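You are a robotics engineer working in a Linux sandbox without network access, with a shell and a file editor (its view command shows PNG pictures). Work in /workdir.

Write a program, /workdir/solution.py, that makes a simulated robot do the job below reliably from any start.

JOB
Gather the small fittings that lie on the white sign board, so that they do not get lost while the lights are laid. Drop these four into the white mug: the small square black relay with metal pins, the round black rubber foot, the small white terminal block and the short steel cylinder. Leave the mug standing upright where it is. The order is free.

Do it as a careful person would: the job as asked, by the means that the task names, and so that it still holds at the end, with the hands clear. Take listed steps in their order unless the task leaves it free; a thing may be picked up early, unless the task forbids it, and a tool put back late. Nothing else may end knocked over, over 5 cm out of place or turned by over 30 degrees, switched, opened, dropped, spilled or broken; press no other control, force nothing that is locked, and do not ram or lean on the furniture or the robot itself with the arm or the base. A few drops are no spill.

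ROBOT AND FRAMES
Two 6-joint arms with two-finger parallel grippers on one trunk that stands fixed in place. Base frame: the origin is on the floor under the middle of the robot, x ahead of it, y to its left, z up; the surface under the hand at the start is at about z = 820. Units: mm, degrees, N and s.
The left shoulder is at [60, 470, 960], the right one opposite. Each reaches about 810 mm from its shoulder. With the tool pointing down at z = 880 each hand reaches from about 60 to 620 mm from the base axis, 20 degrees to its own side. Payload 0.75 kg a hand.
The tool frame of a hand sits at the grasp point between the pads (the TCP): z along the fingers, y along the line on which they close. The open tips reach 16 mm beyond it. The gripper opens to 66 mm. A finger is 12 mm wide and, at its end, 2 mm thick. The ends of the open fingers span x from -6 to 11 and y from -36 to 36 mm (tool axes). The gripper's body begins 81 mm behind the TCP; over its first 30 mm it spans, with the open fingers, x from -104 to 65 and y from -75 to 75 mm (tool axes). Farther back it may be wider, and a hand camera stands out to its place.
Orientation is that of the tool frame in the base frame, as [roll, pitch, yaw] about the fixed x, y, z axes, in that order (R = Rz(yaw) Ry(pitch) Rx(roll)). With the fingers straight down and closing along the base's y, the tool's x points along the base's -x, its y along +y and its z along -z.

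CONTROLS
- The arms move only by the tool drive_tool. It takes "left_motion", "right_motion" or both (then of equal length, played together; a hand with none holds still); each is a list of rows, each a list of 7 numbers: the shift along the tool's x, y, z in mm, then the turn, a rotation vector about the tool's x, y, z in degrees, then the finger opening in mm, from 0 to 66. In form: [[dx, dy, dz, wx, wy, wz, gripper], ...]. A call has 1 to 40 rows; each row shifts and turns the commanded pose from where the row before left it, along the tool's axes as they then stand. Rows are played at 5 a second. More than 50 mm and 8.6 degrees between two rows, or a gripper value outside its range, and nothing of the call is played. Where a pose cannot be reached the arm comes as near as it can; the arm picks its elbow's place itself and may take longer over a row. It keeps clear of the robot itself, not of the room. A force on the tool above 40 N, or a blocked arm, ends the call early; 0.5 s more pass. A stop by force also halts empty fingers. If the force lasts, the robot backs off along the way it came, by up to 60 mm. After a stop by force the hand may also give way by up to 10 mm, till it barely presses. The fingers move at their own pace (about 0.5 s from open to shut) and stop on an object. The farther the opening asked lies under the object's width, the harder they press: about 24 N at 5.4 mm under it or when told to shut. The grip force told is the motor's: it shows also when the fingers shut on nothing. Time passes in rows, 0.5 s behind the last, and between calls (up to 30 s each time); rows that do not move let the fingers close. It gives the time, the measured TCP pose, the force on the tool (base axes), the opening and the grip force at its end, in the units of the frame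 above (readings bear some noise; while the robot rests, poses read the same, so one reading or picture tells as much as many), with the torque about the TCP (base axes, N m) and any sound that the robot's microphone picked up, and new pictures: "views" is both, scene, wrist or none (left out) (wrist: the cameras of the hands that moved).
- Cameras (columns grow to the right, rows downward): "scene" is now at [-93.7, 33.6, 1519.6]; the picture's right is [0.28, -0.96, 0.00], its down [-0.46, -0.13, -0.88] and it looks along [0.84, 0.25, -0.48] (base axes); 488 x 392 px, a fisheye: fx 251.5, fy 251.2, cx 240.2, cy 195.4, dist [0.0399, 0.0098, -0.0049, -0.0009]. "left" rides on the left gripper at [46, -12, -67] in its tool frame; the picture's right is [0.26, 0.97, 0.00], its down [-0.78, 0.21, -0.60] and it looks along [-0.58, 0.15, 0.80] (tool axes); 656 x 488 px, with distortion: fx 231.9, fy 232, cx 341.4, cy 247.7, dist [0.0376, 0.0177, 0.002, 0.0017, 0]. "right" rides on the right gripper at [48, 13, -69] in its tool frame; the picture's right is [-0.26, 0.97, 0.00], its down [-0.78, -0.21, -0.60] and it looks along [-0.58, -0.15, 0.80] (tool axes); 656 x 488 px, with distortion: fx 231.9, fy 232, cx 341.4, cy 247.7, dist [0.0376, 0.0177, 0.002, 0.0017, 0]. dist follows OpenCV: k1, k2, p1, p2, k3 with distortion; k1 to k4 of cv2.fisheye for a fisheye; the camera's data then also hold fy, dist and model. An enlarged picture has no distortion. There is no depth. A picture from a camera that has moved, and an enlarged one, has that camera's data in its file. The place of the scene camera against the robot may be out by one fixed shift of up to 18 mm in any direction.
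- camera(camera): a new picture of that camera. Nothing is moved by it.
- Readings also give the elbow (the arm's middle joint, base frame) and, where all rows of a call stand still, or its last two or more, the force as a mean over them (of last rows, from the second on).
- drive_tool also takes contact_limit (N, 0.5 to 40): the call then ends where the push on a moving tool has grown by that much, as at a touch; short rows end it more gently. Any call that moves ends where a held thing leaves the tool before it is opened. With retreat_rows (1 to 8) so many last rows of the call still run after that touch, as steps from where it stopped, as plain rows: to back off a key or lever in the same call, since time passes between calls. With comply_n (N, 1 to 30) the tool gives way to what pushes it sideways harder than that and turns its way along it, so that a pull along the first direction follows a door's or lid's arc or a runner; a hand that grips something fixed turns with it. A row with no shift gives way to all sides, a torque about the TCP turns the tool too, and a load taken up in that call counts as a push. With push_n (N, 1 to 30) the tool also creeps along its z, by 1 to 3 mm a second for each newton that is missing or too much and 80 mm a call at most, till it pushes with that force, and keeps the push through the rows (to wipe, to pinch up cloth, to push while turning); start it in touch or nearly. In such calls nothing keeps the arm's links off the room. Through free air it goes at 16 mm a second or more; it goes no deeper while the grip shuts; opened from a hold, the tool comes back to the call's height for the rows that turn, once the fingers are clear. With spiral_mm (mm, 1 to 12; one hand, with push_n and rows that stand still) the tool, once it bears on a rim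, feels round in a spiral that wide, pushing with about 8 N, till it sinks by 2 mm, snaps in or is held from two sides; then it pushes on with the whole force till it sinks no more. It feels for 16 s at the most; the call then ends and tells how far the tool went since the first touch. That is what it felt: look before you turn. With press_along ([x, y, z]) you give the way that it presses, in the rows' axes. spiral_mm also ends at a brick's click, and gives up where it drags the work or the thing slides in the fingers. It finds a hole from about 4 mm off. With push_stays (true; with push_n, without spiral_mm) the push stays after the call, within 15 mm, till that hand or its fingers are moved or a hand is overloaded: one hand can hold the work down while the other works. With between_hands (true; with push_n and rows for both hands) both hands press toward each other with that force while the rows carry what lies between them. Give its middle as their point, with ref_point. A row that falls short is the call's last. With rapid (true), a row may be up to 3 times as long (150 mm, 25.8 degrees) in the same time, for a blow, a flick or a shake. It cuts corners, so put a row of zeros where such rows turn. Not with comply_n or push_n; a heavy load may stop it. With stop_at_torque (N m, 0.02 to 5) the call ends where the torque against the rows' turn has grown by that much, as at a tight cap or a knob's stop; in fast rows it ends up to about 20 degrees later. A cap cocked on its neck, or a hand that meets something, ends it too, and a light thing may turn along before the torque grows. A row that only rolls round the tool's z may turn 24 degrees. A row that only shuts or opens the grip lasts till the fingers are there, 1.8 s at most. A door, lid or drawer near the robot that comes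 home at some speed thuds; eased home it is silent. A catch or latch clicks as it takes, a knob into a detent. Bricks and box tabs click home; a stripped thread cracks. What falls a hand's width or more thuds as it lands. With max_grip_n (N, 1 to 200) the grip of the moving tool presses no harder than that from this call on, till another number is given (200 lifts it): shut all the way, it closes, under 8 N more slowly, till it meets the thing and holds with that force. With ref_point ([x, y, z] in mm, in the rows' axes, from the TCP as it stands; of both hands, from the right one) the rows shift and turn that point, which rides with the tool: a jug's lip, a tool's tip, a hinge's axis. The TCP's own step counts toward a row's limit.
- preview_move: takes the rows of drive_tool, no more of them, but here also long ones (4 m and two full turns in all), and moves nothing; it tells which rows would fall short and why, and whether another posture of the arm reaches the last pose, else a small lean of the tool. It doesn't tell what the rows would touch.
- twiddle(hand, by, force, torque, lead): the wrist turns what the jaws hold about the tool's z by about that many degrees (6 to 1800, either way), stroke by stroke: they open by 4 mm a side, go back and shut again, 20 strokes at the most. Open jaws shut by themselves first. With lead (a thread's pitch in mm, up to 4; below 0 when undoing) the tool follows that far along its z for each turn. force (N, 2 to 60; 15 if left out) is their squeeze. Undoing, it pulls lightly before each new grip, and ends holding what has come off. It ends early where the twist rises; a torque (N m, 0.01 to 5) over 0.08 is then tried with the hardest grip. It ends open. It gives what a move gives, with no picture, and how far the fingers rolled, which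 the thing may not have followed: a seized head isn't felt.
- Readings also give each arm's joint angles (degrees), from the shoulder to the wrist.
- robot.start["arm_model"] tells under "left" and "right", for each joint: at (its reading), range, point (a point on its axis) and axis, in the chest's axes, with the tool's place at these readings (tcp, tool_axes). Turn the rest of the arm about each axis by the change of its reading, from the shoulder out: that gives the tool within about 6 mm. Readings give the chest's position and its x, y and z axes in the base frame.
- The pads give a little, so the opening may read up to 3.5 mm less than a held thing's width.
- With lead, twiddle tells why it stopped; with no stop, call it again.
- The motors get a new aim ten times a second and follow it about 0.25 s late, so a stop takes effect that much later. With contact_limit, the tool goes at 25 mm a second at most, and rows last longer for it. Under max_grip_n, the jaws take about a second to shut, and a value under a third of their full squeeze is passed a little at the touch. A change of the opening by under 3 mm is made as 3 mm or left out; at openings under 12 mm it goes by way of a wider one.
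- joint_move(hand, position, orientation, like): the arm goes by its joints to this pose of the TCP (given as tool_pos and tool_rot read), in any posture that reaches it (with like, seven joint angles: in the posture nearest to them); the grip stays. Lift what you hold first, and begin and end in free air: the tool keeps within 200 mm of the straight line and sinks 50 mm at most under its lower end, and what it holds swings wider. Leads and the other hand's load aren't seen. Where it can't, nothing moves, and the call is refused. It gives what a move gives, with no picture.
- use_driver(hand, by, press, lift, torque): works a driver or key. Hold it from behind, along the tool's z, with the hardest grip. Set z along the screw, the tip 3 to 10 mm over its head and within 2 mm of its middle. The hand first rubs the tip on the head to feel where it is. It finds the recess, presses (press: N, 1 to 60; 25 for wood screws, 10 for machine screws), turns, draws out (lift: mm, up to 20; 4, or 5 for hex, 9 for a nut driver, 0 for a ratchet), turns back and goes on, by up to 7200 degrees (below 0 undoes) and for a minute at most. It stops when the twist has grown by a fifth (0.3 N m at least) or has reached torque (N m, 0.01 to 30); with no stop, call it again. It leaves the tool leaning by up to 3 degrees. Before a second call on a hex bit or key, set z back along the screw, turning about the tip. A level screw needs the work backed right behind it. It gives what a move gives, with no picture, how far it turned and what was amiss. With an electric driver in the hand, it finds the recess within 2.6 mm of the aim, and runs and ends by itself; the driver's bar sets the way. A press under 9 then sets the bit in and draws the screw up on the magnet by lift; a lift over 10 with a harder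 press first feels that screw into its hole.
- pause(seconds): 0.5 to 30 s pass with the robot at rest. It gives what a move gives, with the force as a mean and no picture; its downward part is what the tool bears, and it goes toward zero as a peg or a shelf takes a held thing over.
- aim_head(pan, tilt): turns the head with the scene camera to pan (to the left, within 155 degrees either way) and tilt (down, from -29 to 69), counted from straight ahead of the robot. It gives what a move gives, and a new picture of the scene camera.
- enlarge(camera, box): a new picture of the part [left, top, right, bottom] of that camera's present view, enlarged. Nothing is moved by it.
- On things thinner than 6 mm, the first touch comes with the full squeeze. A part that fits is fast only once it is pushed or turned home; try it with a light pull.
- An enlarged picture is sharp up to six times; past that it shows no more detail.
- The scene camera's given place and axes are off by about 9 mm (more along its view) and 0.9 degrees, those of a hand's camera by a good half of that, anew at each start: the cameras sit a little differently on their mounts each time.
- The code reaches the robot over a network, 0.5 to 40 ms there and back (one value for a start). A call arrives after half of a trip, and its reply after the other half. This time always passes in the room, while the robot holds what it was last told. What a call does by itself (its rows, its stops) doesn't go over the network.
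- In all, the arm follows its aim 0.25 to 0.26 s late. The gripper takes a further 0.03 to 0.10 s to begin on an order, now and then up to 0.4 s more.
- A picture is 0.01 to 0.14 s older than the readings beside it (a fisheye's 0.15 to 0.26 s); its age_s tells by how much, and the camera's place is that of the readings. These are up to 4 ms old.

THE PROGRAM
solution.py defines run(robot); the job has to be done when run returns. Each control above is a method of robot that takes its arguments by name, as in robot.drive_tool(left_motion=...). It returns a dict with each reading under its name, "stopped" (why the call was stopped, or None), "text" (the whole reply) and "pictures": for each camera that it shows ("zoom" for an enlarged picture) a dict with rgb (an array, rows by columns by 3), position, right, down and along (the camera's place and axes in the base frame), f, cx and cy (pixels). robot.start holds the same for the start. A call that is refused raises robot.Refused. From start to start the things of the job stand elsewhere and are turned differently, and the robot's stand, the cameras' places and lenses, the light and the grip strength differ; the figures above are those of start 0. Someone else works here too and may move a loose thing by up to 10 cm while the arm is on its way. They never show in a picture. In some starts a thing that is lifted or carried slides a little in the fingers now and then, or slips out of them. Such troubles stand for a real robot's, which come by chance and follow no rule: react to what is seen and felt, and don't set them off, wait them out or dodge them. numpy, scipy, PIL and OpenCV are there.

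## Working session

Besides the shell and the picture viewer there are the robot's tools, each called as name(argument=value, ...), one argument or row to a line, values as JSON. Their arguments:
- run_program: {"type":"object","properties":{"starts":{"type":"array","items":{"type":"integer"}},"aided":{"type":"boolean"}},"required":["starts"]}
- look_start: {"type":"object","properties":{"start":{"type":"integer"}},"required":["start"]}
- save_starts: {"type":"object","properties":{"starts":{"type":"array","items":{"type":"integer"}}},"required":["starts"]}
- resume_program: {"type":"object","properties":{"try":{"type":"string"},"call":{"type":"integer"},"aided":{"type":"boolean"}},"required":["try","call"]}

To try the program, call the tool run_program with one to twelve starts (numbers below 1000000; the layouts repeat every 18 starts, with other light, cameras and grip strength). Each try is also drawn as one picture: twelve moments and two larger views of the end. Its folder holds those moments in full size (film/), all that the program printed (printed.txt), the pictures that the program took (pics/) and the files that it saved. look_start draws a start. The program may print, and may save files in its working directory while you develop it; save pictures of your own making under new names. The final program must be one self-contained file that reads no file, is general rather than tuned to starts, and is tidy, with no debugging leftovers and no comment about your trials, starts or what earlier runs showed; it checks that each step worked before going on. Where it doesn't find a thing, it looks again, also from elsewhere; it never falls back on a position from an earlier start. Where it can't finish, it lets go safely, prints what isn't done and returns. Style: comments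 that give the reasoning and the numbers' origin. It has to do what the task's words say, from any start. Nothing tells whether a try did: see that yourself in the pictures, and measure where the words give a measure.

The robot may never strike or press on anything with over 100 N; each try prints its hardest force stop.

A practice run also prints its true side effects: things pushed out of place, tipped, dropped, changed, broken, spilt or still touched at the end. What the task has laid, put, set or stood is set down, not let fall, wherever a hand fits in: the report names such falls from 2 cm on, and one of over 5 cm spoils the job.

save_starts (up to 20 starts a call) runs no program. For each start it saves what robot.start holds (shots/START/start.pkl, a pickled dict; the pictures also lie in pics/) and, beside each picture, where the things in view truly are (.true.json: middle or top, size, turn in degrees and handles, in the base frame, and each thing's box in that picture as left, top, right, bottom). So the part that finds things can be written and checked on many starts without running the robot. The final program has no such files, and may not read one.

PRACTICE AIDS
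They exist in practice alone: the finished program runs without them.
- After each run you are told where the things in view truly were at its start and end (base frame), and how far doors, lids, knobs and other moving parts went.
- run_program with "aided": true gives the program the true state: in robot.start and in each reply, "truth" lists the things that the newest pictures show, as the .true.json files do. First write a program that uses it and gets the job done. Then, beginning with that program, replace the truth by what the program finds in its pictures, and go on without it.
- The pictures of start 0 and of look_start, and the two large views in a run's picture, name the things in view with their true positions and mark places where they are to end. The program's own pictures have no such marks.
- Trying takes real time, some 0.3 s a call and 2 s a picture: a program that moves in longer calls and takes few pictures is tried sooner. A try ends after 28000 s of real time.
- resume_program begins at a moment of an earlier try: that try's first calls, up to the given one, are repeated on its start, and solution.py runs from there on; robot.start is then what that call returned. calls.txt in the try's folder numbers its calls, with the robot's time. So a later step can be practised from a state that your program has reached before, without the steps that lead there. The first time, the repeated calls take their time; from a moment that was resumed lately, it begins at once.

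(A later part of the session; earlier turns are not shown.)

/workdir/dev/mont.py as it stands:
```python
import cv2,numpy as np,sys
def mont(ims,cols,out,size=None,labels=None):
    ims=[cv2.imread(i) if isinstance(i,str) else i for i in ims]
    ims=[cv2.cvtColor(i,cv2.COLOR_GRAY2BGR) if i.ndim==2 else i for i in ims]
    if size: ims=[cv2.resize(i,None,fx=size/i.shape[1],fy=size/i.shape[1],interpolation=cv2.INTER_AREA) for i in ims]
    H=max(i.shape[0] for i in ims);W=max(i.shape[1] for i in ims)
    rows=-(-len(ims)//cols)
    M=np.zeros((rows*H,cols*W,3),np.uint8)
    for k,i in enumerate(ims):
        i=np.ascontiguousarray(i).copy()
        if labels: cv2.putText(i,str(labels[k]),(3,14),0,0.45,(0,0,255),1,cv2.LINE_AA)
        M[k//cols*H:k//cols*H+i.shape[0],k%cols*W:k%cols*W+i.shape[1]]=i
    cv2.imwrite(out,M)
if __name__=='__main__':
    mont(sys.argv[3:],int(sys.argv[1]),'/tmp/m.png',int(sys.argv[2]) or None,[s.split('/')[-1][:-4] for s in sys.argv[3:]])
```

View /workdir/runs/007_start19/film.png

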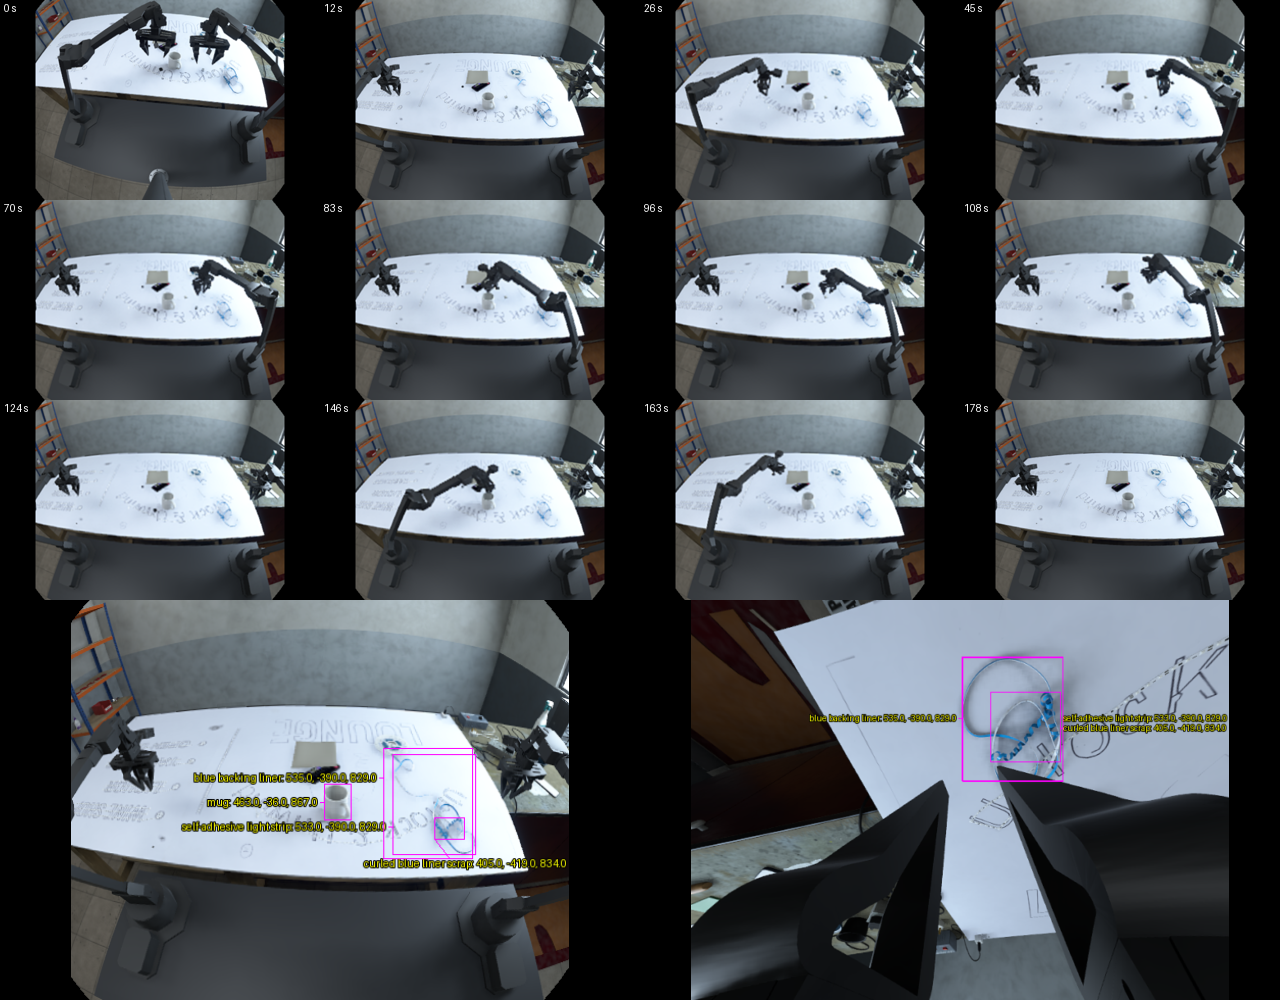

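```bash
cd /workdir; ls; wc -l src/*; cat src/a_base.py src/b_arm.py
```

```text
dev
pics
runs
shots
solution.py
src
start0
  193 src/a_base.py
  279 src/b_arm.py
  154 src/c_cal.py
  262 src/d_see.py
  183 src/e_plan.py
  290 src/f_job.py
 1361 total
"""Gather four small fittings from the sign board and drop them into the mug.

The head camera maps the board from enlarged pictures.  Both arms are then
calibrated against that map, because their readings are degrees off.  Each
fitting is looked at again from close by, picked with a grasp that keeps the
hand clear of the mug, and let go inside the mug's mouth.  A fitting that only
the arm far from the mug can reach is first set down where the other arm can
take it.  Lengths are in mm and angles in degrees, in the base frame.
"""
from contextlib import suppress
from dataclasses import dataclass, replace
from functools import cache

import cv2
import numpy as np
from scipy.ndimage import map_coordinates
from scipy.optimize import least_squares
from scipy.spatial.transform import Rotation

BOARD_Z = 820.0
UP = np.array([0.0, 0.0, 1.0])

# The mug, as measured: 78 across, 95 high, a 4 mm wall, and a handle 13 wide
# that ends 77 from the axis.
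MUG_RADIUS, MUG_WALL, RIM_Z = 39.0, 4.0, BOARD_Z + 95.0
HANDLE_REACH, HANDLE_HALF_WIDTH = 77.0, 6.5

# A finger's pad in the tool frame.  Its end lies 16 beyond the TCP and, as the
# hand cameras show it, runs from x = -3.7 to 6.3; its two long edges spread by
# 0.18 and 0.30 mm, and the finger thickens by 0.33 mm, for each mm farther back.
TIP_Z, TIP_X, PAD_SPREAD, FINGER_TAPER = 16.0, (-3.7, 6.3), (-0.18, 0.30), 0.33
WIDE_OPEN = 66.0


class Setback(Exception):
    """A step did not go as planned; the job goes on after a fresh look."""


# ---------------------------------------------------------------- geometry

def turn(vector):
    """The matrix of a rotation vector."""
    return cv2.Rodrigues(np.radians(np.asarray(vector, float)))[0]


def heading(angle):
    """The level unit vector at this angle from the base's x."""
    return np.array([np.cos(np.radians(angle)), np.sin(np.radians(angle)), 0.0])


def bearing(vector):
    return np.degrees(np.arctan2(vector[1], vector[0]))


def wrap(angle, period=360.0):
    return (angle + period / 2) % period - period / 2


def angle_between(u, v):
    return np.degrees(np.arccos(np.clip(u @ v / np.sqrt((u @ u) * (v @ v)), -1, 1)))


def angle_about(axis, u, v):
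    """The turn about a unit axis that brings u nearest to v."""
    return np.degrees(np.arctan2(np.linalg.det([axis, u, v]), u @ v - (axis @ u) * (axis @ v)))


def tool_axes(pose):
    """The tool's axes at a pose [x, y, z, yaw, lean].

    The fingers close along a level line.  They point down, leaning by `lean`
    toward the heading `yaw`; the hand camera is on the side away from it.
    """
    return turn(UP * pose[3]) @ turn([0, -pose[4], 0]) @ np.diag([-1.0, 1.0, -1.0])


def raised(pose, z):
    return np.array([pose[0], pose[1], z, pose[3], pose[4]])


@dataclass
class Patch:
    """A rectangle of the board as a picture: rows run along x, columns along y."""
    low: np.ndarray
    high: np.ndarray
    step: float

    @classmethod
    def around(cls, xy, half, step):
        return cls(np.asarray(xy[:2]) - half, np.asarray(xy[:2]) + half, step)

    @property
    def shape(self):
        return tuple(np.round((self.high - self.low) / self.step).astype(int))

    def points(self, z=BOARD_Z):
        return np.insert(self.place(np.moveaxis(np.indices(self.shape), 0, -1)), 2, z, axis=2)

    def place(self, cell):
        return self.low + np.asarray(cell) * self.step

    def cell(self, points):
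        return (np.asarray(points)[..., :2] - self.low) / self.step


# What the arms reach of the board in front of the robot, with a margin.
WORK_AREA = Patch(np.array([220.0, -420.0]), np.array([830.0, 480.0]), 1.0)


@dataclass
class View:
    """A picture with its camera's place and axes (columns: right, down, along)."""
    picture: dict
    position: np.ndarray
    axes: np.ndarray

    @classmethod
    def as_read(cls, picture):
        axes = np.column_stack([picture[k] for k in ("right", "down", "along")])
        return cls(picture, np.array(picture["position"], float), axes)

    def corrected(self, error):
        """This view with its camera turned by error[:3] and shifted by error[3:]."""
        return View(self.picture, self.position + error[3:], turn(error[:3]) @ self.axes)

    def rays(self, points):
        """Lines of sight to points, as (right, down) per unit of depth."""
        local = (points - self.position) @ self.axes
        return local[..., :2] / np.maximum(local[..., 2:], 1e-3)

    def meet(self, rays, z=BOARD_Z):
        """Where lines of sight meet the level plane at z."""
        way = rays @ self.axes[:, :2].T + self.axes[:, 2]
        return self.position + way * (z - self.position[2]) / way[..., 2:]

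    def pixels(self, points):
        """Columns and rows of points in the picture, by OpenCV's lens models."""
        p = self.picture
        u, v = np.moveaxis(np.clip(self.rays(points), -3, 3), -1, 0)
        r2 = u * u + v * v + 1e-12
        if p.get("model") == "fisheye":
            t = np.arctan(np.sqrt(r2))
            scale = t * np.polyval(np.r_[p["dist"][::-1], 1], t * t) / np.sqrt(r2)
            u, v = u * scale, v * scale
        elif "dist" in p:
            k1, k2, p1, p2, k3 = p["dist"]
            scale = np.polyval([k3, k2, k1, 1], r2)
            u, v = (u * scale + 2 * p1 * u * v + p2 * (r2 + 2 * u * u),
                    v * scale + 2 * p2 * u * v + p1 * (r2 + 2 * v * v))
        return np.stack([p["f"] * u + p["cx"], p.get("fy", p["f"]) * v + p["cy"]], -1)

    def sample(self, points):
        """The colours at a 2-D array of points, and which of these are in the picture."""
        rgb = self.picture["rgb"]
        at = self.pixels(points).astype(np.float32)
        inside = ((at > 1) & (at < np.array(rgb.shape[1::-1]) - 2)).all(-1)
        return cv2.remap(rgb, at, None, cv2.INTER_CUBIC, borderMode=cv2.BORDER_REPLICATE), inside

    def box_round(self, points):
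        """The box of this picture that `enlarge` needs to show these points."""
        size = np.array(self.picture["rgb"].shape[1::-1])
        at = self.pixels(points).reshape(-1, 2)
        # Enlarging by more than six times adds no detail, so a box is never smaller.
        half = np.clip((at.max(0) - at.min(0)) / 2, size / 12, size / 2)
        middle = np.clip((at.max(0) + at.min(0)) / 2, half, size - half)
        return [int(round(v)) for v in np.r_[middle - half, middle + half]]


def box_corners(xy, half, top=BOARD_Z):
    """The corners of a square box that stands on the board."""
    return np.array([[xy[0] + a, xy[1] + b, z] for a in (-half, half) for b in (-half, half)
                     for z in (BOARD_Z, top)])


def grey(rgb):
    return cv2.cvtColor(rgb, cv2.COLOR_RGB2GRAY)


def blur(image, sigma):
    return cv2.GaussianBlur(image, (0, 0), sigma)


def disc(diameter):
    size = int(round(diameter)) | 1
    return cv2.getStructuringElement(cv2.MORPH_ELLIPSE, (size, size))


def signed_distance(mask):
    """Pixels from the border of a mask of zeros and ones; negative within it."""
    return (cv2.distanceTransform(1 - mask, cv2.DIST_L2, 5)
            - cv2.distanceTransform(mask, cv2.DIST_L2, 5) + mask - 0.5)


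# -------------------------------------------------------------------- arms

class Arm:
    """One arm: kinematics, calibration and precise motion despite joint friction."""

    JOINTS = [0, 1, 3, 4, 5, 6]     # the third of the seven readings is no joint
    # From shoulder to wrist the straight arm measures 606.  Close to that, the
    # joints' friction reads as some 40 N on the tool and would stop a move.
    MAX_STRETCH = 590.0
    # At this height the whole hand passes 40 mm or more over the mug's rim.
    TRAVEL_Z = RIM_Z + 60.0

    def __init__(self, robot, side):
        self.robot, self.side = robot, side
        start, model = robot.start, robot.start["arm_model"][side]
        chest, frame = np.array(start["chest position"]), np.array(start["chest axes"])
        self.at = np.array(model["at"])[self.JOINTS]
        self.limits = np.array(model["range"])[self.JOINTS]
        self.pivots = np.array(model["point"])[self.JOINTS] @ frame + chest
        self.spins = np.array(model["axis"])[self.JOINTS] @ frame
        self.spins /= np.linalg.norm(self.spins, axis=1, keepdims=True)
        self.tcp = np.array(model["tcp"]) @ frame + chest
        self.axes = Rotation.from_matrix((np.array(model["tool_axes"]) @ frame).T).as_matrix()
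        self.shoulder = self.pivots[1]
        self.hand_length = np.linalg.norm(self.tcp - self.pivots[4])
        # Parked beside its shoulder, the arm hides nothing of the work area from the head.
        self.park_pose = np.array([330.0, self.shoulder[1] * 1.08, 1060.0, 0.0, 0.0])

        self.offsets = np.zeros(6)      # true joint angles less the readings
        position, axes = self._read(start)
        self.lens = View.as_read(start["pictures"][side])
        self.told_mount = (axes.T @ (self.lens.position - position), axes.T @ self.lens.axes)
        self.mount = self.told_mount    # the camera's place and axes in the tool frame

        # How far the command must lead each joint that turns forward (+1) or
        # back (-1).  These first values are typical; every move refines them.
        self.lead = {1: np.array([0.15, 0.0, 0.2, 0.15, 0.5, 0.3]),
                     -1: np.array([-0.15, -2.2, -1.3, -0.15, -0.4, -0.3])}
        self.sense = np.ones(6)
        self.command = None             # commanded joint angles, None while unknown
        self.goal = None
        self.opening = WIDE_OPEN

    def forward(self, angles):
        """The TCP and the tool's axes at these joint angles."""
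        position, axes = self.tcp, self.axes
        for pivot, spin, by in zip(self.pivots[::-1], self.spins[::-1], (angles - self.at)[::-1]):
            rotation = turn(spin * by)
            position, axes = pivot + rotation @ (position - pivot), rotation @ axes
        return position, axes

    def inverse(self, position, axes):
        """The joint angles, elbow up and wrist bent down, that give a tool pose."""
        spins, elbow, wrist0 = self.spins, self.pivots[2], self.pivots[4]
        wrist = position + axes @ self.axes.T @ (wrist0 - self.tcp) - self.shoulder
        upper, fore = elbow - self.shoulder, wrist0 - elbow
        a, b = np.linalg.norm(upper), np.linalg.norm(fore)
        bend = np.degrees(np.arccos(np.clip((wrist @ wrist - a * a - b * b) / (2 * a * b), -1, 1)))
        by = np.zeros(6)
        by[0] = angle_about(spins[0], wrist0 - self.shoulder, wrist)
        by[2] = bend - angle_between(upper, fore)
        by[1] = angle_about(spins[1], upper + turn(spins[2] * by[2]) @ fore,
                            turn(-spins[0] * by[0]) @ wrist)
        rest = (turn(spins[0] * by[0]) @ turn(spins[1] * by[1]) @ turn(spins[2] * by[2])).T \
            @ axes @ self.axes.T
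        fingers = self.axes[:, 2]
        by[4] = angle_between(fore, rest @ fingers) - angle_between(fore, fingers)
        by[3] = angle_about(spins[3], turn(spins[4] * by[4]) @ fingers, rest @ fingers)
        rest = (turn(spins[3] * by[3]) @ turn(spins[4] * by[4])).T @ rest
        by[5] = angle_about(spins[5], self.axes[:, 0], rest @ self.axes[:, 0])
        return wrap(self.at + by)

    def outward(self, xy):
        """The heading from the shoulder to a place."""
        return bearing(np.asarray(xy[:2]) - self.shoulder[:2])

    def wrist(self, pose):
        return pose[:3] - self.hand_length * tool_axes(pose)[:, 2]

    def stretch(self, pose):
        return np.linalg.norm(self.wrist(pose) - self.shoulder)

    def within_reach(self, pose):
        """The pose, drawn level toward the shoulder as far as the arm's length asks."""
        out = self.wrist(pose) - self.shoulder
        level = np.hypot(out[0], out[1])
        excess = max(0.0, level - np.sqrt(self.MAX_STRETCH ** 2 - out[2] ** 2))
        return pose - np.r_[out[:2] / level * excess, 0, 0, 0]

    def is_comfortable(self, pose):
        """Whether the joints hold a pose well inside their ranges, the wrist not straight."""
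        angles = self.inverse(pose[:3], tool_axes(pose))
        return bool(angles[4] > 20 and abs(angles[3]) < 80 and (angles > self.limits[:, 0] + 8).all()
                    and (angles < self.limits[:, 1] - 8).all())

    def true_pose(self):
        return self.forward(self.angles + self.offsets)

    def angles_of(self, picture):
        """The joint readings at which a picture of the hand camera was taken."""
        told = View.as_read(picture)
        axes = told.axes @ self.told_mount[1].T
        return self.inverse(told.position - axes @ self.told_mount[0], axes)

    def view(self, picture, angles=None):
        """A picture of the hand camera with the camera's true place."""
        angles = self.angles_of(picture) if angles is None else angles
        position, axes = self.forward(angles + self.offsets)
        return View(picture, position + axes @ self.mount[0], axes @ self.mount[1])

    def look(self):
        return self.view(self.robot.camera(camera=self.side)["pictures"][self.side])

    def look_at(self, points):
        """An enlarged view of these points."""
        box = self.view(self.lens.picture, self.angles).box_round(points)
        return self.view(self.robot.enlarge(camera=self.side, box=box)["pictures"]["zoom"])

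    def _read(self, reply):
        position = np.array(reply[self.side + "_tool_pos"])
        axes = Rotation.from_euler("xyz", reply[self.side + "_tool_rot"], degrees=True).as_matrix()
        self.angles = self.inverse(position, axes)      # finer than the rounded joint readings
        self.width = reply[self.side + "_width"]
        return position, axes

    def _assume_command(self):
        """Take the present pose for the commanded one, which is right to a few mm."""
        self.sense = np.array([1, -1, -1, 1, 1, 1])     # the shoulder and elbow bear the arm
        self.command = self.angles + self._leads() / 2
        position, axes = self.true_pose()
        outward = self.outward(position)
        yaw = outward + wrap(bearing(axes[:, 1]) - 90 - outward)
        self.goal = np.r_[position, yaw, np.degrees(np.arcsin(axes[:, 2] @ heading(yaw)))]

    def _synchronise(self):
        """Make the commanded pose known exactly: rows are relative to it, and a stop changes it."""
        self._assume_command()
        command, self.command = self.command, None
        position, axes = self.forward(command)
        self._read(self.robot.joint_move(
            hand=self.side, position=position.tolist(), like=np.insert(command, 2, 0).tolist(),
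            orientation=Rotation.from_matrix(axes).as_euler("xyz", degrees=True).tolist()))
        self.command = command

    def _leads(self):
        return np.where(self.sense > 0, self.lead[1], self.lead[-1])

    def _rows_to(self, command):
        """Rows from the present command to a new one, each within drive_tool's limits.

        A nearly straight elbow swings fast for a small step, and its torque then
        reads as a blow on the tool, so it turns by 4 degrees a row at most.
        """
        (p0, r0), (p1, r1) = self.forward(self.command), self.forward(command)
        spin = Rotation.from_matrix(r0.T @ r1).as_rotvec(degrees=True)
        count = int(max(np.linalg.norm(p1 - p0) / 48, np.linalg.norm(spin) / 8.4,
                        abs(command[2] - self.command[2]) / 4)) + 1
        self.command = command
        return [np.r_[(r0 @ turn(spin * i / count)).T @ (p1 - p0) / count, spin / count,
                      self.opening].tolist() for i in range(count)]

    def _play(self, rows):
        command, self.command = self.command, None      # unknown unless all rows are played
        for first in range(0, len(rows), 40):
            reply = self.robot.drive_tool(**{self.side + "_motion": rows[first:first + 40]})
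            self._read(reply)
            if reply["stopped"]:
                raise Setback(reply["stopped"])
        self.command = command

    def move(self, pose, step=30.0, free=True):
        """Go to a pose in a straight line, by at most `step` mm a row.

        Each joint sticks until its command leads it by a degree or two, so that
        lead is added in the sense in which the joint has to turn.  A move that
        ends in free air measures the leads anew.
        """
        if self.command is None:
            self._synchronise()
        rows, last, change = [], self.angles.copy(), pose - self.goal
        count = int(max(np.linalg.norm(change[:3]) / step, np.abs(change[3:]).max() / 6)) + 1
        for share in np.arange(1, count + 1) / count:
            between = self.within_reach(self.goal + change * share)
            wanted = self.inverse(between[:3], tool_axes(between)) - self.offsets
            turning = np.abs(wanted - last) > 0.1   # less is under 1 mm at the tool
            self.sense = np.where(turning, np.sign(wanted - last), self.sense)
            last = np.where(turning, wanted, last)
            rows += self._rows_to(last + self._leads())
        self.goal = np.array(pose, float)
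        self._play(rows + [[0] * 6 + [self.opening]])   # a still row lets the arm come to rest
        if free:
            for sense in (1, -1):
                self.lead[sense] = np.where(self.sense == sense, self.command - self.angles,
                                            self.lead[sense])

    def miss(self):
        """From where the TCP is to where it was sent."""
        return self.within_reach(self.goal)[:3] - self.true_pose()[0]

    def settle(self, tolerance):
        """Repeat the last move until the TCP is this near to its goal."""
        for _ in range(4):
            if np.linalg.norm(self.miss()) > tolerance:
                self.move(self.goal)

    def touch_down(self, pose):
        """Go slowly to a pose at the board, and a little on where the joints stick short of it.

        The arm gives by about 1 mm a newton, so meeting the board early does no harm.
        """
        self.move(pose, step=8.0, free=False)
        for _ in range(2):
            short = self.true_pose()[0][2] - pose[2]
            if short > 2.5:
                self.move(raised(pose, self.goal[2] - min(short, 5.0)), free=False)
        if np.linalg.norm(self.true_pose()[0] - pose[:3]) > 5.5:
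            raise Setback(f"the {self.side} hand did not get down to its place")

    def grip(self, opening):
        self.opening = float(opening)
        self._play([[0] * 6 + [self.opening]] * 2)

    def rise(self):
        """Straight up to the travel height, if the hand is lower."""
        exact = self.command is not None
        if not exact:
            self._assume_command()      # joint_move must not begin at the board
        if self.goal[2] < self.TRAVEL_Z - 10:
            self.move(raised(self.goal, self.TRAVEL_Z), step=15.0, free=exact)
        if not exact:
            self._synchronise()

    def park(self):
        self.rise()
        if not np.allclose(self.goal, self.park_pose):
            self.move(self.park_pose)


class Head:
    """The scene camera, kept in one pose so that one correction holds for all its pictures."""

    def __init__(self, robot):
        self.robot = robot
        self.error = np.zeros(6)
        # The camera sits about 105 behind the base and 665 over the board.
        middle = (WORK_AREA.low + WORK_AREA.high) / 2 + [105, 0]
        reply = robot.aim_head(pan=float(bearing(middle)), tilt=float(bearing([middle[0], 665])))
        self.lens = View.as_read(reply["pictures"]["scene"])

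    def look_at(self, points):
        """An enlarged view of these points."""
        box = self.lens.corrected(self.error).box_round(points)
        return self.view(self.robot.enlarge(camera="scene", box=box)["pictures"]["zoom"])

    def view(self, picture):
        return View.as_read(picture).corrected(self.error)

    def survey(self):
        """Overlapping views of the work area, each enlarged about five times."""
        xs, ys = (np.linspace(a, b, 2 * n + 1)[1::2]
                  for a, b, n in zip(WORK_AREA.low, WORK_AREA.high, (3, 4)))
        return [self.look_at(box_corners((x, y), 135)) for x in xs for y in ys]


def top_view(views, patch, z=BOARD_Z):
    """The plane at z as seen from straight above, and which of it the views cover.

    Overlapping views differ in exposure, so they fade into each other.
    """
    points = patch.points(z)
    total, weights = np.zeros(points.shape, np.float32), np.zeros(points.shape[:2], np.float32)
    for view in views:
        colours, inside = view.sample(points)
        weight = np.minimum(cv2.distanceTransform(inside.astype(np.uint8), cv2.DIST_C, 3), 200) ** 2
        total += colours * weight[..., None]
        weights += weight
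    return (total / np.maximum(weights, 1e-6)[..., None]).round().astype(np.uint8), weights > 0
```

```bash
cd /workdir; cat src/f_job.py; cat dev/trace.py dev/build.sh dev/ds.py
```

```text
# --------------------------------------------------------------------- job

class Job:
    """Looks, picks and drops in turn.  After any setback it looks afresh and goes on."""

    ROUNDS = 40         # four fittings take 8 to 16 rounds when all goes well
    HOVER = 45.0        # over the grasp: the tips clear every fitting, and the camera is close
    EMPTY = 5.0         # fingers that close further than this hold nothing

    def __init__(self, robot):
        self.robot = robot
        self.arms = [Arm(robot, side) for side in ("left", "right")]
        self.head = None
        self.scene = Scene()
        self.stale = True       # whether the board has to be looked over again
        self.hand_views = []    # views that have not yet been searched for the mug's handle
        self.doubts = []        # sightings that a close look did not bear out
        self.held = None        # the grasp and the part, while a hand holds one
        self.gathered = set()
        self.lost_over_mug = set()

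    # ---- looking

    def calibrate(self):
        self.park()
        head = Head(self.robot)
        calibration, pictures = Calibration(head, self.arms, head.survey()), []
        for arm in self.arms:
            pictures += [(arm, picture) for picture in calibration.run(arm)]
            arm.park()
        self.head, self.hand_views = head, [arm.view(picture) for arm, picture in pictures]

    def park(self, but=None):
        for arm in self.arms:
            if arm is not but:
                arm.park()

    def missing(self):
        return [name for name in KINDS if name not in self.gathered and name not in self.scene.parts]

    def note(self, sightings):
        """Keep the most trustworthy sighting of each fitting."""
        for part in sightings:
            part.margin -= 0.1 * sum(doubt.name == part.name and np.linalg.norm(doubt.xy - part.xy) < 15
                                     for doubt in self.doubts)
            known = self.scene.parts.get(part.name)
            if part.margin > (known.margin if known else 0):
                self.scene.parts[part.name] = part

    def look_over_board(self):
        """Find the mug and the fittings with the head, and what it can't see with the hands."""
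        scene = self.scene
        self.park()
        views = self.head.survey()
        xy = find_lip(views, (WORK_AREA.low + WORK_AREA.high) / 2, (WORK_AREA.high - WORK_AREA.low).max() / 2)
        if xy is None:
            raise Setback("the mug is not in sight")
        if scene.mug is None or np.linalg.norm(xy - scene.mug.xy) > 10:
            scene.mug = Mug(xy)
            scene.mug.study_handle(views)
        while self.hand_views:
            scene.mug.study_handle([self.hand_views.pop()])
        scene.parts = {}
        self.note(find_parts(views, WORK_AREA, scene.mug))
        scene.clearance = map_clearance(views, scene.mug, scene.parts.values())
        if not self.held:
            # The mug hides about 150 mm of the board behind it from the head.
            away = heading(bearing(xy - views[0].position[:2]))[:2]
            self.search([(arm, xy + away * behind) for behind in (70, 140, 0) for arm in self.arms])
            if not scene.parts:
                self.search([(arm, np.array([x, y * np.sign(arm.shoulder[1])]))
                             for arm in self.arms for x in (350, 550) for y in (70, 260)])
            self.stale = False

    def search(self, places):
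        """Look down on places with a hand, as long as a fitting or the mug's handle is not found."""
        mug = self.scene.mug
        for arm, xy in places:
            if not self.missing() and len(mug.handle_yaws) <= 6:
                return
            self.park(but=arm)
            arm.opening = WIDE_OPEN
            # From 60 short of a place, the camera sees it between the open fingers and before them.
            yaw = arm.outward(xy)
            arm.move(np.r_[xy - 30 * heading(yaw)[:2], arm.TRAVEL_Z + 20, yaw, 5])
            view = arm.look_at(box_corners(xy, 130))
            mug.study_handle([view])
            wanted = self.missing()
            self.note(part for part in find_parts([view], Patch.around(xy, 130, 1.0), mug) if part.name in wanted)

    def check_mug(self, arm):
        """Measure the mug's place again, since someone may have moved it.  Tells whether it was seen."""
        mug = self.scene.mug
        # From close by the hand's own camera is the more exact; else the head, unless the arm is in its way.
        close = np.linalg.norm(arm.true_pose()[0][:2] - mug.xy) < 100
        for by_hand in (close, not close):
            view = arm.look() if by_hand else self.head.look_at(box_corners(mug.xy, 140, RIM_Z))
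            xy = find_lip([view], mug.xy, 115)
            if xy is None:
                continue
            if np.linalg.norm(xy - mug.xy) > 12:
                self.scene.mug = Mug(xy)
                raise Setback("the mug is not where it stood")
            if close or not by_hand:
                mug.xy = xy
            return True
        return False

    def look_closely(self, arm, part):
        """The part as the hand over it sees it."""
        view = arm.look_at(box_corners(part.xy, 40, BOARD_Z + part.shape.height))
        edges = EdgeMap([view], Patch.around(part.xy, 55, 0.5), MID_Z)
        seen = fit_part(edges, part.name, part.xy, 16)
        # The outline depends on the place when seen from so near, so it is fitted once more there.
        seen = seen and fit_part(edges, part.name, seen.xy, 4)
        if seen is None or seen.margin < -0.04:
            self.doubts.append(part)
            raise Setback(f"the {part.name} is not where it was seen")
        return seen

    # ---- handling

    def choose(self):
        """The easiest grasp of any fitting, with that fitting; None if there is none."""
        scene, options = self.scene, []
        drops = {arm: scene.plan_drop(arm, 20, 15) for arm in self.arms}
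        easiest = min((drop.cost for drop in drops.values() if drop), default=np.inf)
        for arm, drop in drops.items():
            for part in scene.parts.values():
                grasp = scene.plan_grasp(arm, part)
                if grasp and np.isfinite(easiest):
                    # A hand-over weighs as much as an awkward grasp.
                    options.append((grasp.cost + (drop.cost if drop else easiest + 8), grasp, part))
        return min(options, key=lambda option: option[0])[1:] if options else None

    def go_over(self, arm, pose):
        self.park(but=arm)
        arm.move(raised(pose, arm.TRAVEL_Z))

    def pick(self, grasp, part):
        arm, scene = grasp.arm, self.scene
        scene.failed.append(grasp)      # until it has worked
        arm.opening = grasp.opening
        self.go_over(arm, grasp.pose)
        self.check_mug(arm)
        arm.move(raised(grasp.pose, grasp.pose[2] + self.HOVER), step=15.0)
        arm.settle(4)
        self.check_mug(arm)
        part = scene.parts[part.name] = self.look_closely(arm, part)
        scene.failed.pop()
        better = scene.plan_grasp(arm, part, near=grasp.pose)
        scene.failed.append(better or grasp)
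        if better is None:      # the next round plans afresh, with the part as now seen
            return arm.rise()
        arm.opening = better.opening
        arm.move(raised(better.pose, better.pose[2] + self.HOVER), step=15.0)
        arm.settle(2.5)
        arm.touch_down(better.pose)
        arm.grip(0)
        # The opening reads up to 3.5 under a held width; a grip across a corner reads too much.
        if not max(self.EMPTY, part.shape.size.min() - 4.5) < arm.width < part.shape.size.max() + 2.5:
            raise Setback(f"the fingers closed to {arm.width:.0f} mm, not on the {part.name}")
        self.held = replace(better, pose=np.r_[arm.true_pose()[0], better.pose[3:]]), part
        del scene.parts[part.name]
        self.gathered.discard(part.name)
        self.lost_over_mug.discard(part.name)
        arm.rise()
        self.check_hold()
        scene.failed.pop()

    def check_hold(self):
        grasp, part = self.held
        if grasp.arm.width < self.EMPTY:
            raise Setback(f"the {part.name} is no longer between the fingers")

    def deliver(self):
        """Drop the held part into the mug, or set it down for the arm that can."""
        grasp, part = self.held
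        arm, scene = grasp.arm, self.scene
        drop = scene.plan_drop(arm, arm.width, grasp.pose[4])
        if drop is None:
            taker, = (other for other in self.arms if other is not arm)
            return self.set_down(scene.plan_hand_over(grasp, part, taker) or grasp)
        self.go_over(arm, drop.pose)
        self.check_hold()
        if not self.check_mug(arm):
            return self.look_over_board()
        drop = scene.plan_drop(arm, arm.width, grasp.pose[4])
        if drop is None:
            return None
        arm.move(raised(drop.pose, RIM_Z + 32), step=12.0)      # the tips 16 over the rim
        arm.settle(2.5)
        arm.move(drop.pose, step=8.0)
        arm.settle(7)
        self.check_hold()
        position, axes = arm.true_pose()
        tips = position + TIP_Z * axes[:, 2]
        # With the tips 17 from the axis, the largest fitting (15 to a corner) still clears the wall.
        if np.linalg.norm(tips[:2] - scene.mug.xy) > 17 or tips[2] > RIM_Z + 8:
            raise Setback("the hand did not get into the mug's mouth")
        arm.grip(drop.opening)
        self.held = None
        self.gathered.add(part.name)
        arm.rise()

    def set_down(self, plan):
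        """Put the held part on the board, and remember it there."""
        grasp, part = self.held
        arm = plan.arm
        self.go_over(arm, plan.pose)
        self.check_mug(arm)
        arm.move(raised(plan.pose, plan.pose[2] + 30), step=15.0)
        arm.settle(4)
        arm.touch_down(raised(plan.pose, plan.pose[2] - 1))
        self.check_hold()
        turned = plan.pose[3] - grasp.pose[3]
        xy = arm.true_pose()[0][:2] + turn(UP * turned)[:2, :2] @ (part.xy - grasp.pose[:2])
        arm.grip(plan.opening)
        self.held = None
        self.scene.parts[part.name] = replace(part, xy=xy, yaw=part.yaw + turned)
        arm.rise()

    def recover(self):
        """Bring the hands up after a setback, with what is safe to lift."""
        for arm in self.arms:
            position = arm.true_pose()[0]
            holding = self.held is not None and self.held[0].arm is arm
            if holding and arm.width < self.EMPTY:
                if np.linalg.norm(position[:2] - self.scene.mug.xy) < MUG_RADIUS + 15:
                    self.lost_over_mug.add(self.held[1].name)
                self.held = None
            elif arm.opening == 0 and arm.width >= self.EMPTY and position[2] < BOARD_Z + 32:
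                # The tips are under 16 mm up, and may have caught something that is stuck down.
                arm.grip(min(arm.width + 14, WIDE_OPEN))
                self.held = None
            arm.rise()

    def step(self):
        """Do the next thing.  Tells whether there may be more to do."""
        self.recover()
        if self.head is None:
            self.calibrate()
        if self.held:
            self.deliver()
            return True
        choice = None if self.stale else self.choose()
        if choice is None:
            self.look_over_board()
            choice = self.choose()
        if choice:
            self.pick(*choice)
        return choice is not None

    def finish(self):
        """Leave nothing in the hands, and the hands clear."""
        self.recover()
        if self.held:
            self.set_down(self.held[0])
        self.park()

    def attempt(self, action):
        """What the action returns, or True after a setback."""
        try:
            return action()
        except (Setback, self.robot.Refused) as setback:
            print(f"Setback: {setback}")
            self.stale = True
            return True

    def report(self):
        for name in KINDS:
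            if name in self.scene.parts:
                print(f"Not done: the {name} still lies on the board.")
            elif name in self.gathered:
                print(f"The {name} is in the mug.")
            elif name in self.lost_over_mug:
                print(f"The {name} slipped over the mug and is not on the board; it seems to be in the mug.")
            else:
                print(f"Not done: the {name} was not found or not brought to the mug.")


def run(robot):
    job = Job(robot)
    for _ in range(job.ROUNDS):
        if not job.attempt(job.step):
            break
    for _ in range(3):
        if not job.attempt(job.finish):
            break
    job.report()
import time as _tm, pickle as _pk, functools as _ft
np.set_printoptions(precision=1,suppress=True,linewidth=200)
_T=[];_L=[];_t0=_tm.time();_last={}
def _say(*a):
    _T.append(f"{_tm.time()-_t0:4.0f}|{_last.get('clock',0):4.0f} "+' '.join(str(x) for x in a))
def _keep(tag,view,**k):
    p=dict(view.picture);p['rgb']=cv2.imencode('.png',p['rgb'])[1]
    _L.append(dict(tag=tag,picture=p,position=view.position,axes=view.axes,**k))
def _pt(p): return p and f"{p.name[:5]}{KINDS[p.name].shapes.index(p.shape)} {p.xy} {p.yaw:.0f} m{p.margin:.2f}"
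def _pl(p): return p and f"{p.arm.side[0]} {p.pose.round()} o{p.opening} c{p.cost:.1f}"
def _wrap(cls,name,before=None,after=None):
    f=getattr(cls,name)
    def g(s,*a,**k):
        if before: before(s,*a,**k)
        r=f(s,*a,**k)
        if after: after(s,r,*a,**k)
        return r
    setattr(cls,name,g)
def _tip(a):
    p,A=a.true_pose();return round(float((finger_points(40)@A.T+p)[:,2].min()-BOARD_Z),1)
_wrap(Job,'calibrate',after=lambda s,r:_say('cal',s.head.error,[a.offsets for a in s.arms]))
_wrap(Job,'look_over_board',after=lambda s,r:_say('board',s.scene.mug.xy,s.scene.mug.handle_yaws,[_pt(p) for p in s.scene.parts.values()]))
_wrap(Job,'pick',before=lambda s,g,p:_say('pick',_pt(p),_pl(g)))
_wrap(Job,'look_closely',after=lambda s,r,a,p:_say('  seen',_pt(r),r.xy-p.xy))
_wrap(Job,'check_mug',after=lambda s,r,a:_say('  mug',r,s.scene.mug.xy))
_wrap(Job,'set_down',before=lambda s,p:_say('set_down',_pl(p)))
_wrap(Arm,'touch_down',after=lambda s,r,p:_say('  down',p.round(),'miss',p[:3]-s.true_pose()[0],'tip',_tip(s),_last.get(s.side+'_contact_force')))
_wrap(Arm,'grip',before=lambda s,o:_say('  grip',o,'from',s.width,'at',s.true_pose()[0].round(),'miss',s.miss()),after=lambda s,r,o:_say('  width',s.width) if o==0 else None)
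_wrap(Arm,'look_at',after=lambda s,r,p:_keep('hand',r,side=s.side,aim=p.mean(0),tool=s.true_pose()))
_wrap(Arm,'look',after=lambda s,r:_keep('wide',r,side=s.side,tool=s.true_pose()))
_wrap(Head,'look_at',after=lambda s,r,p:_keep('head',r,aim=p.mean(0)))
_print=print
def print(*a): _say('PRINT',*a);_print(*a)
class _Spy:
    def __init__(s,r): s.r=r;s.start=r.start;s.Refused=r.Refused
    def __getattr__(s,n):
        def f(**k):
            rep=getattr(s.r,n)(**k)
            if 'clock' in rep: _last.update(rep)
            return rep
        return f
_run=run
def run(robot):
    try: _run(_Spy(robot))
    finally:
        open('trace.txt','w').write('\n'.join(_T)+'\n');_pk.dump(_L,open('log.pkl','wb'))
#!/bin/sh
cd /workdir; cat src/[a-f]_*.py > solution.py
for f in "$@"; do cat dev/$f.py >> solution.py; done
python3 -c "import runpy;runpy.run_path('solution.py')" && wc -l solution.py
import sys,pickle,glob,time,numpy as np,cv2
sys.path.insert(0,'/workdir/dev')
from mont import mont
np.set_printoptions(precision=2,suppress=True,linewidth=200)
for f in ('a_base','b_arm','d_see'): exec(open(f'/workdir/src/{f}.py').read())
def load(run,tags=None):
    L=pickle.load(open(f'/workdir/runs/{run}/log.pkl','rb'));out=[]
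    for e in L:
        if tags and e['tag'] not in tags: continue
        e['picture']['rgb']=cv2.imdecode(e['picture']['rgb'],1);e['view']=View(e['picture'],e['position'],e['axes']);out.append(e)
    return out
def bgr(x): return np.ascontiguousarray(x[...,::-1])
RUNS=['004_start2','006_start19','006_start32','006_start0','006_start22','006_start5','006_start24','006_start12','006_start15']
TN={'small black relay':'relay','rubber bumper':'rubber foot','terminal block':'terminal block','steel sign standoff':'steel cylinder'}
def draw(em,solid,xy,yaw,im=None,k=1,col=(0,255,0)):
    if im is None: im=cv2.resize(bgr(em.rgb),None,fx=k,fy=k,interpolation=cv2.INTER_CUBIC)
    for p in em.patch.cell(solid.seen_from(em.eye,xy,yaw,em.z)).mean(1):
        cv2.circle(im,(int(round((p[1]+.5)*k-.5)),int(round((p[0]+.5)*k-.5))),0,col,-1)
    return im
```

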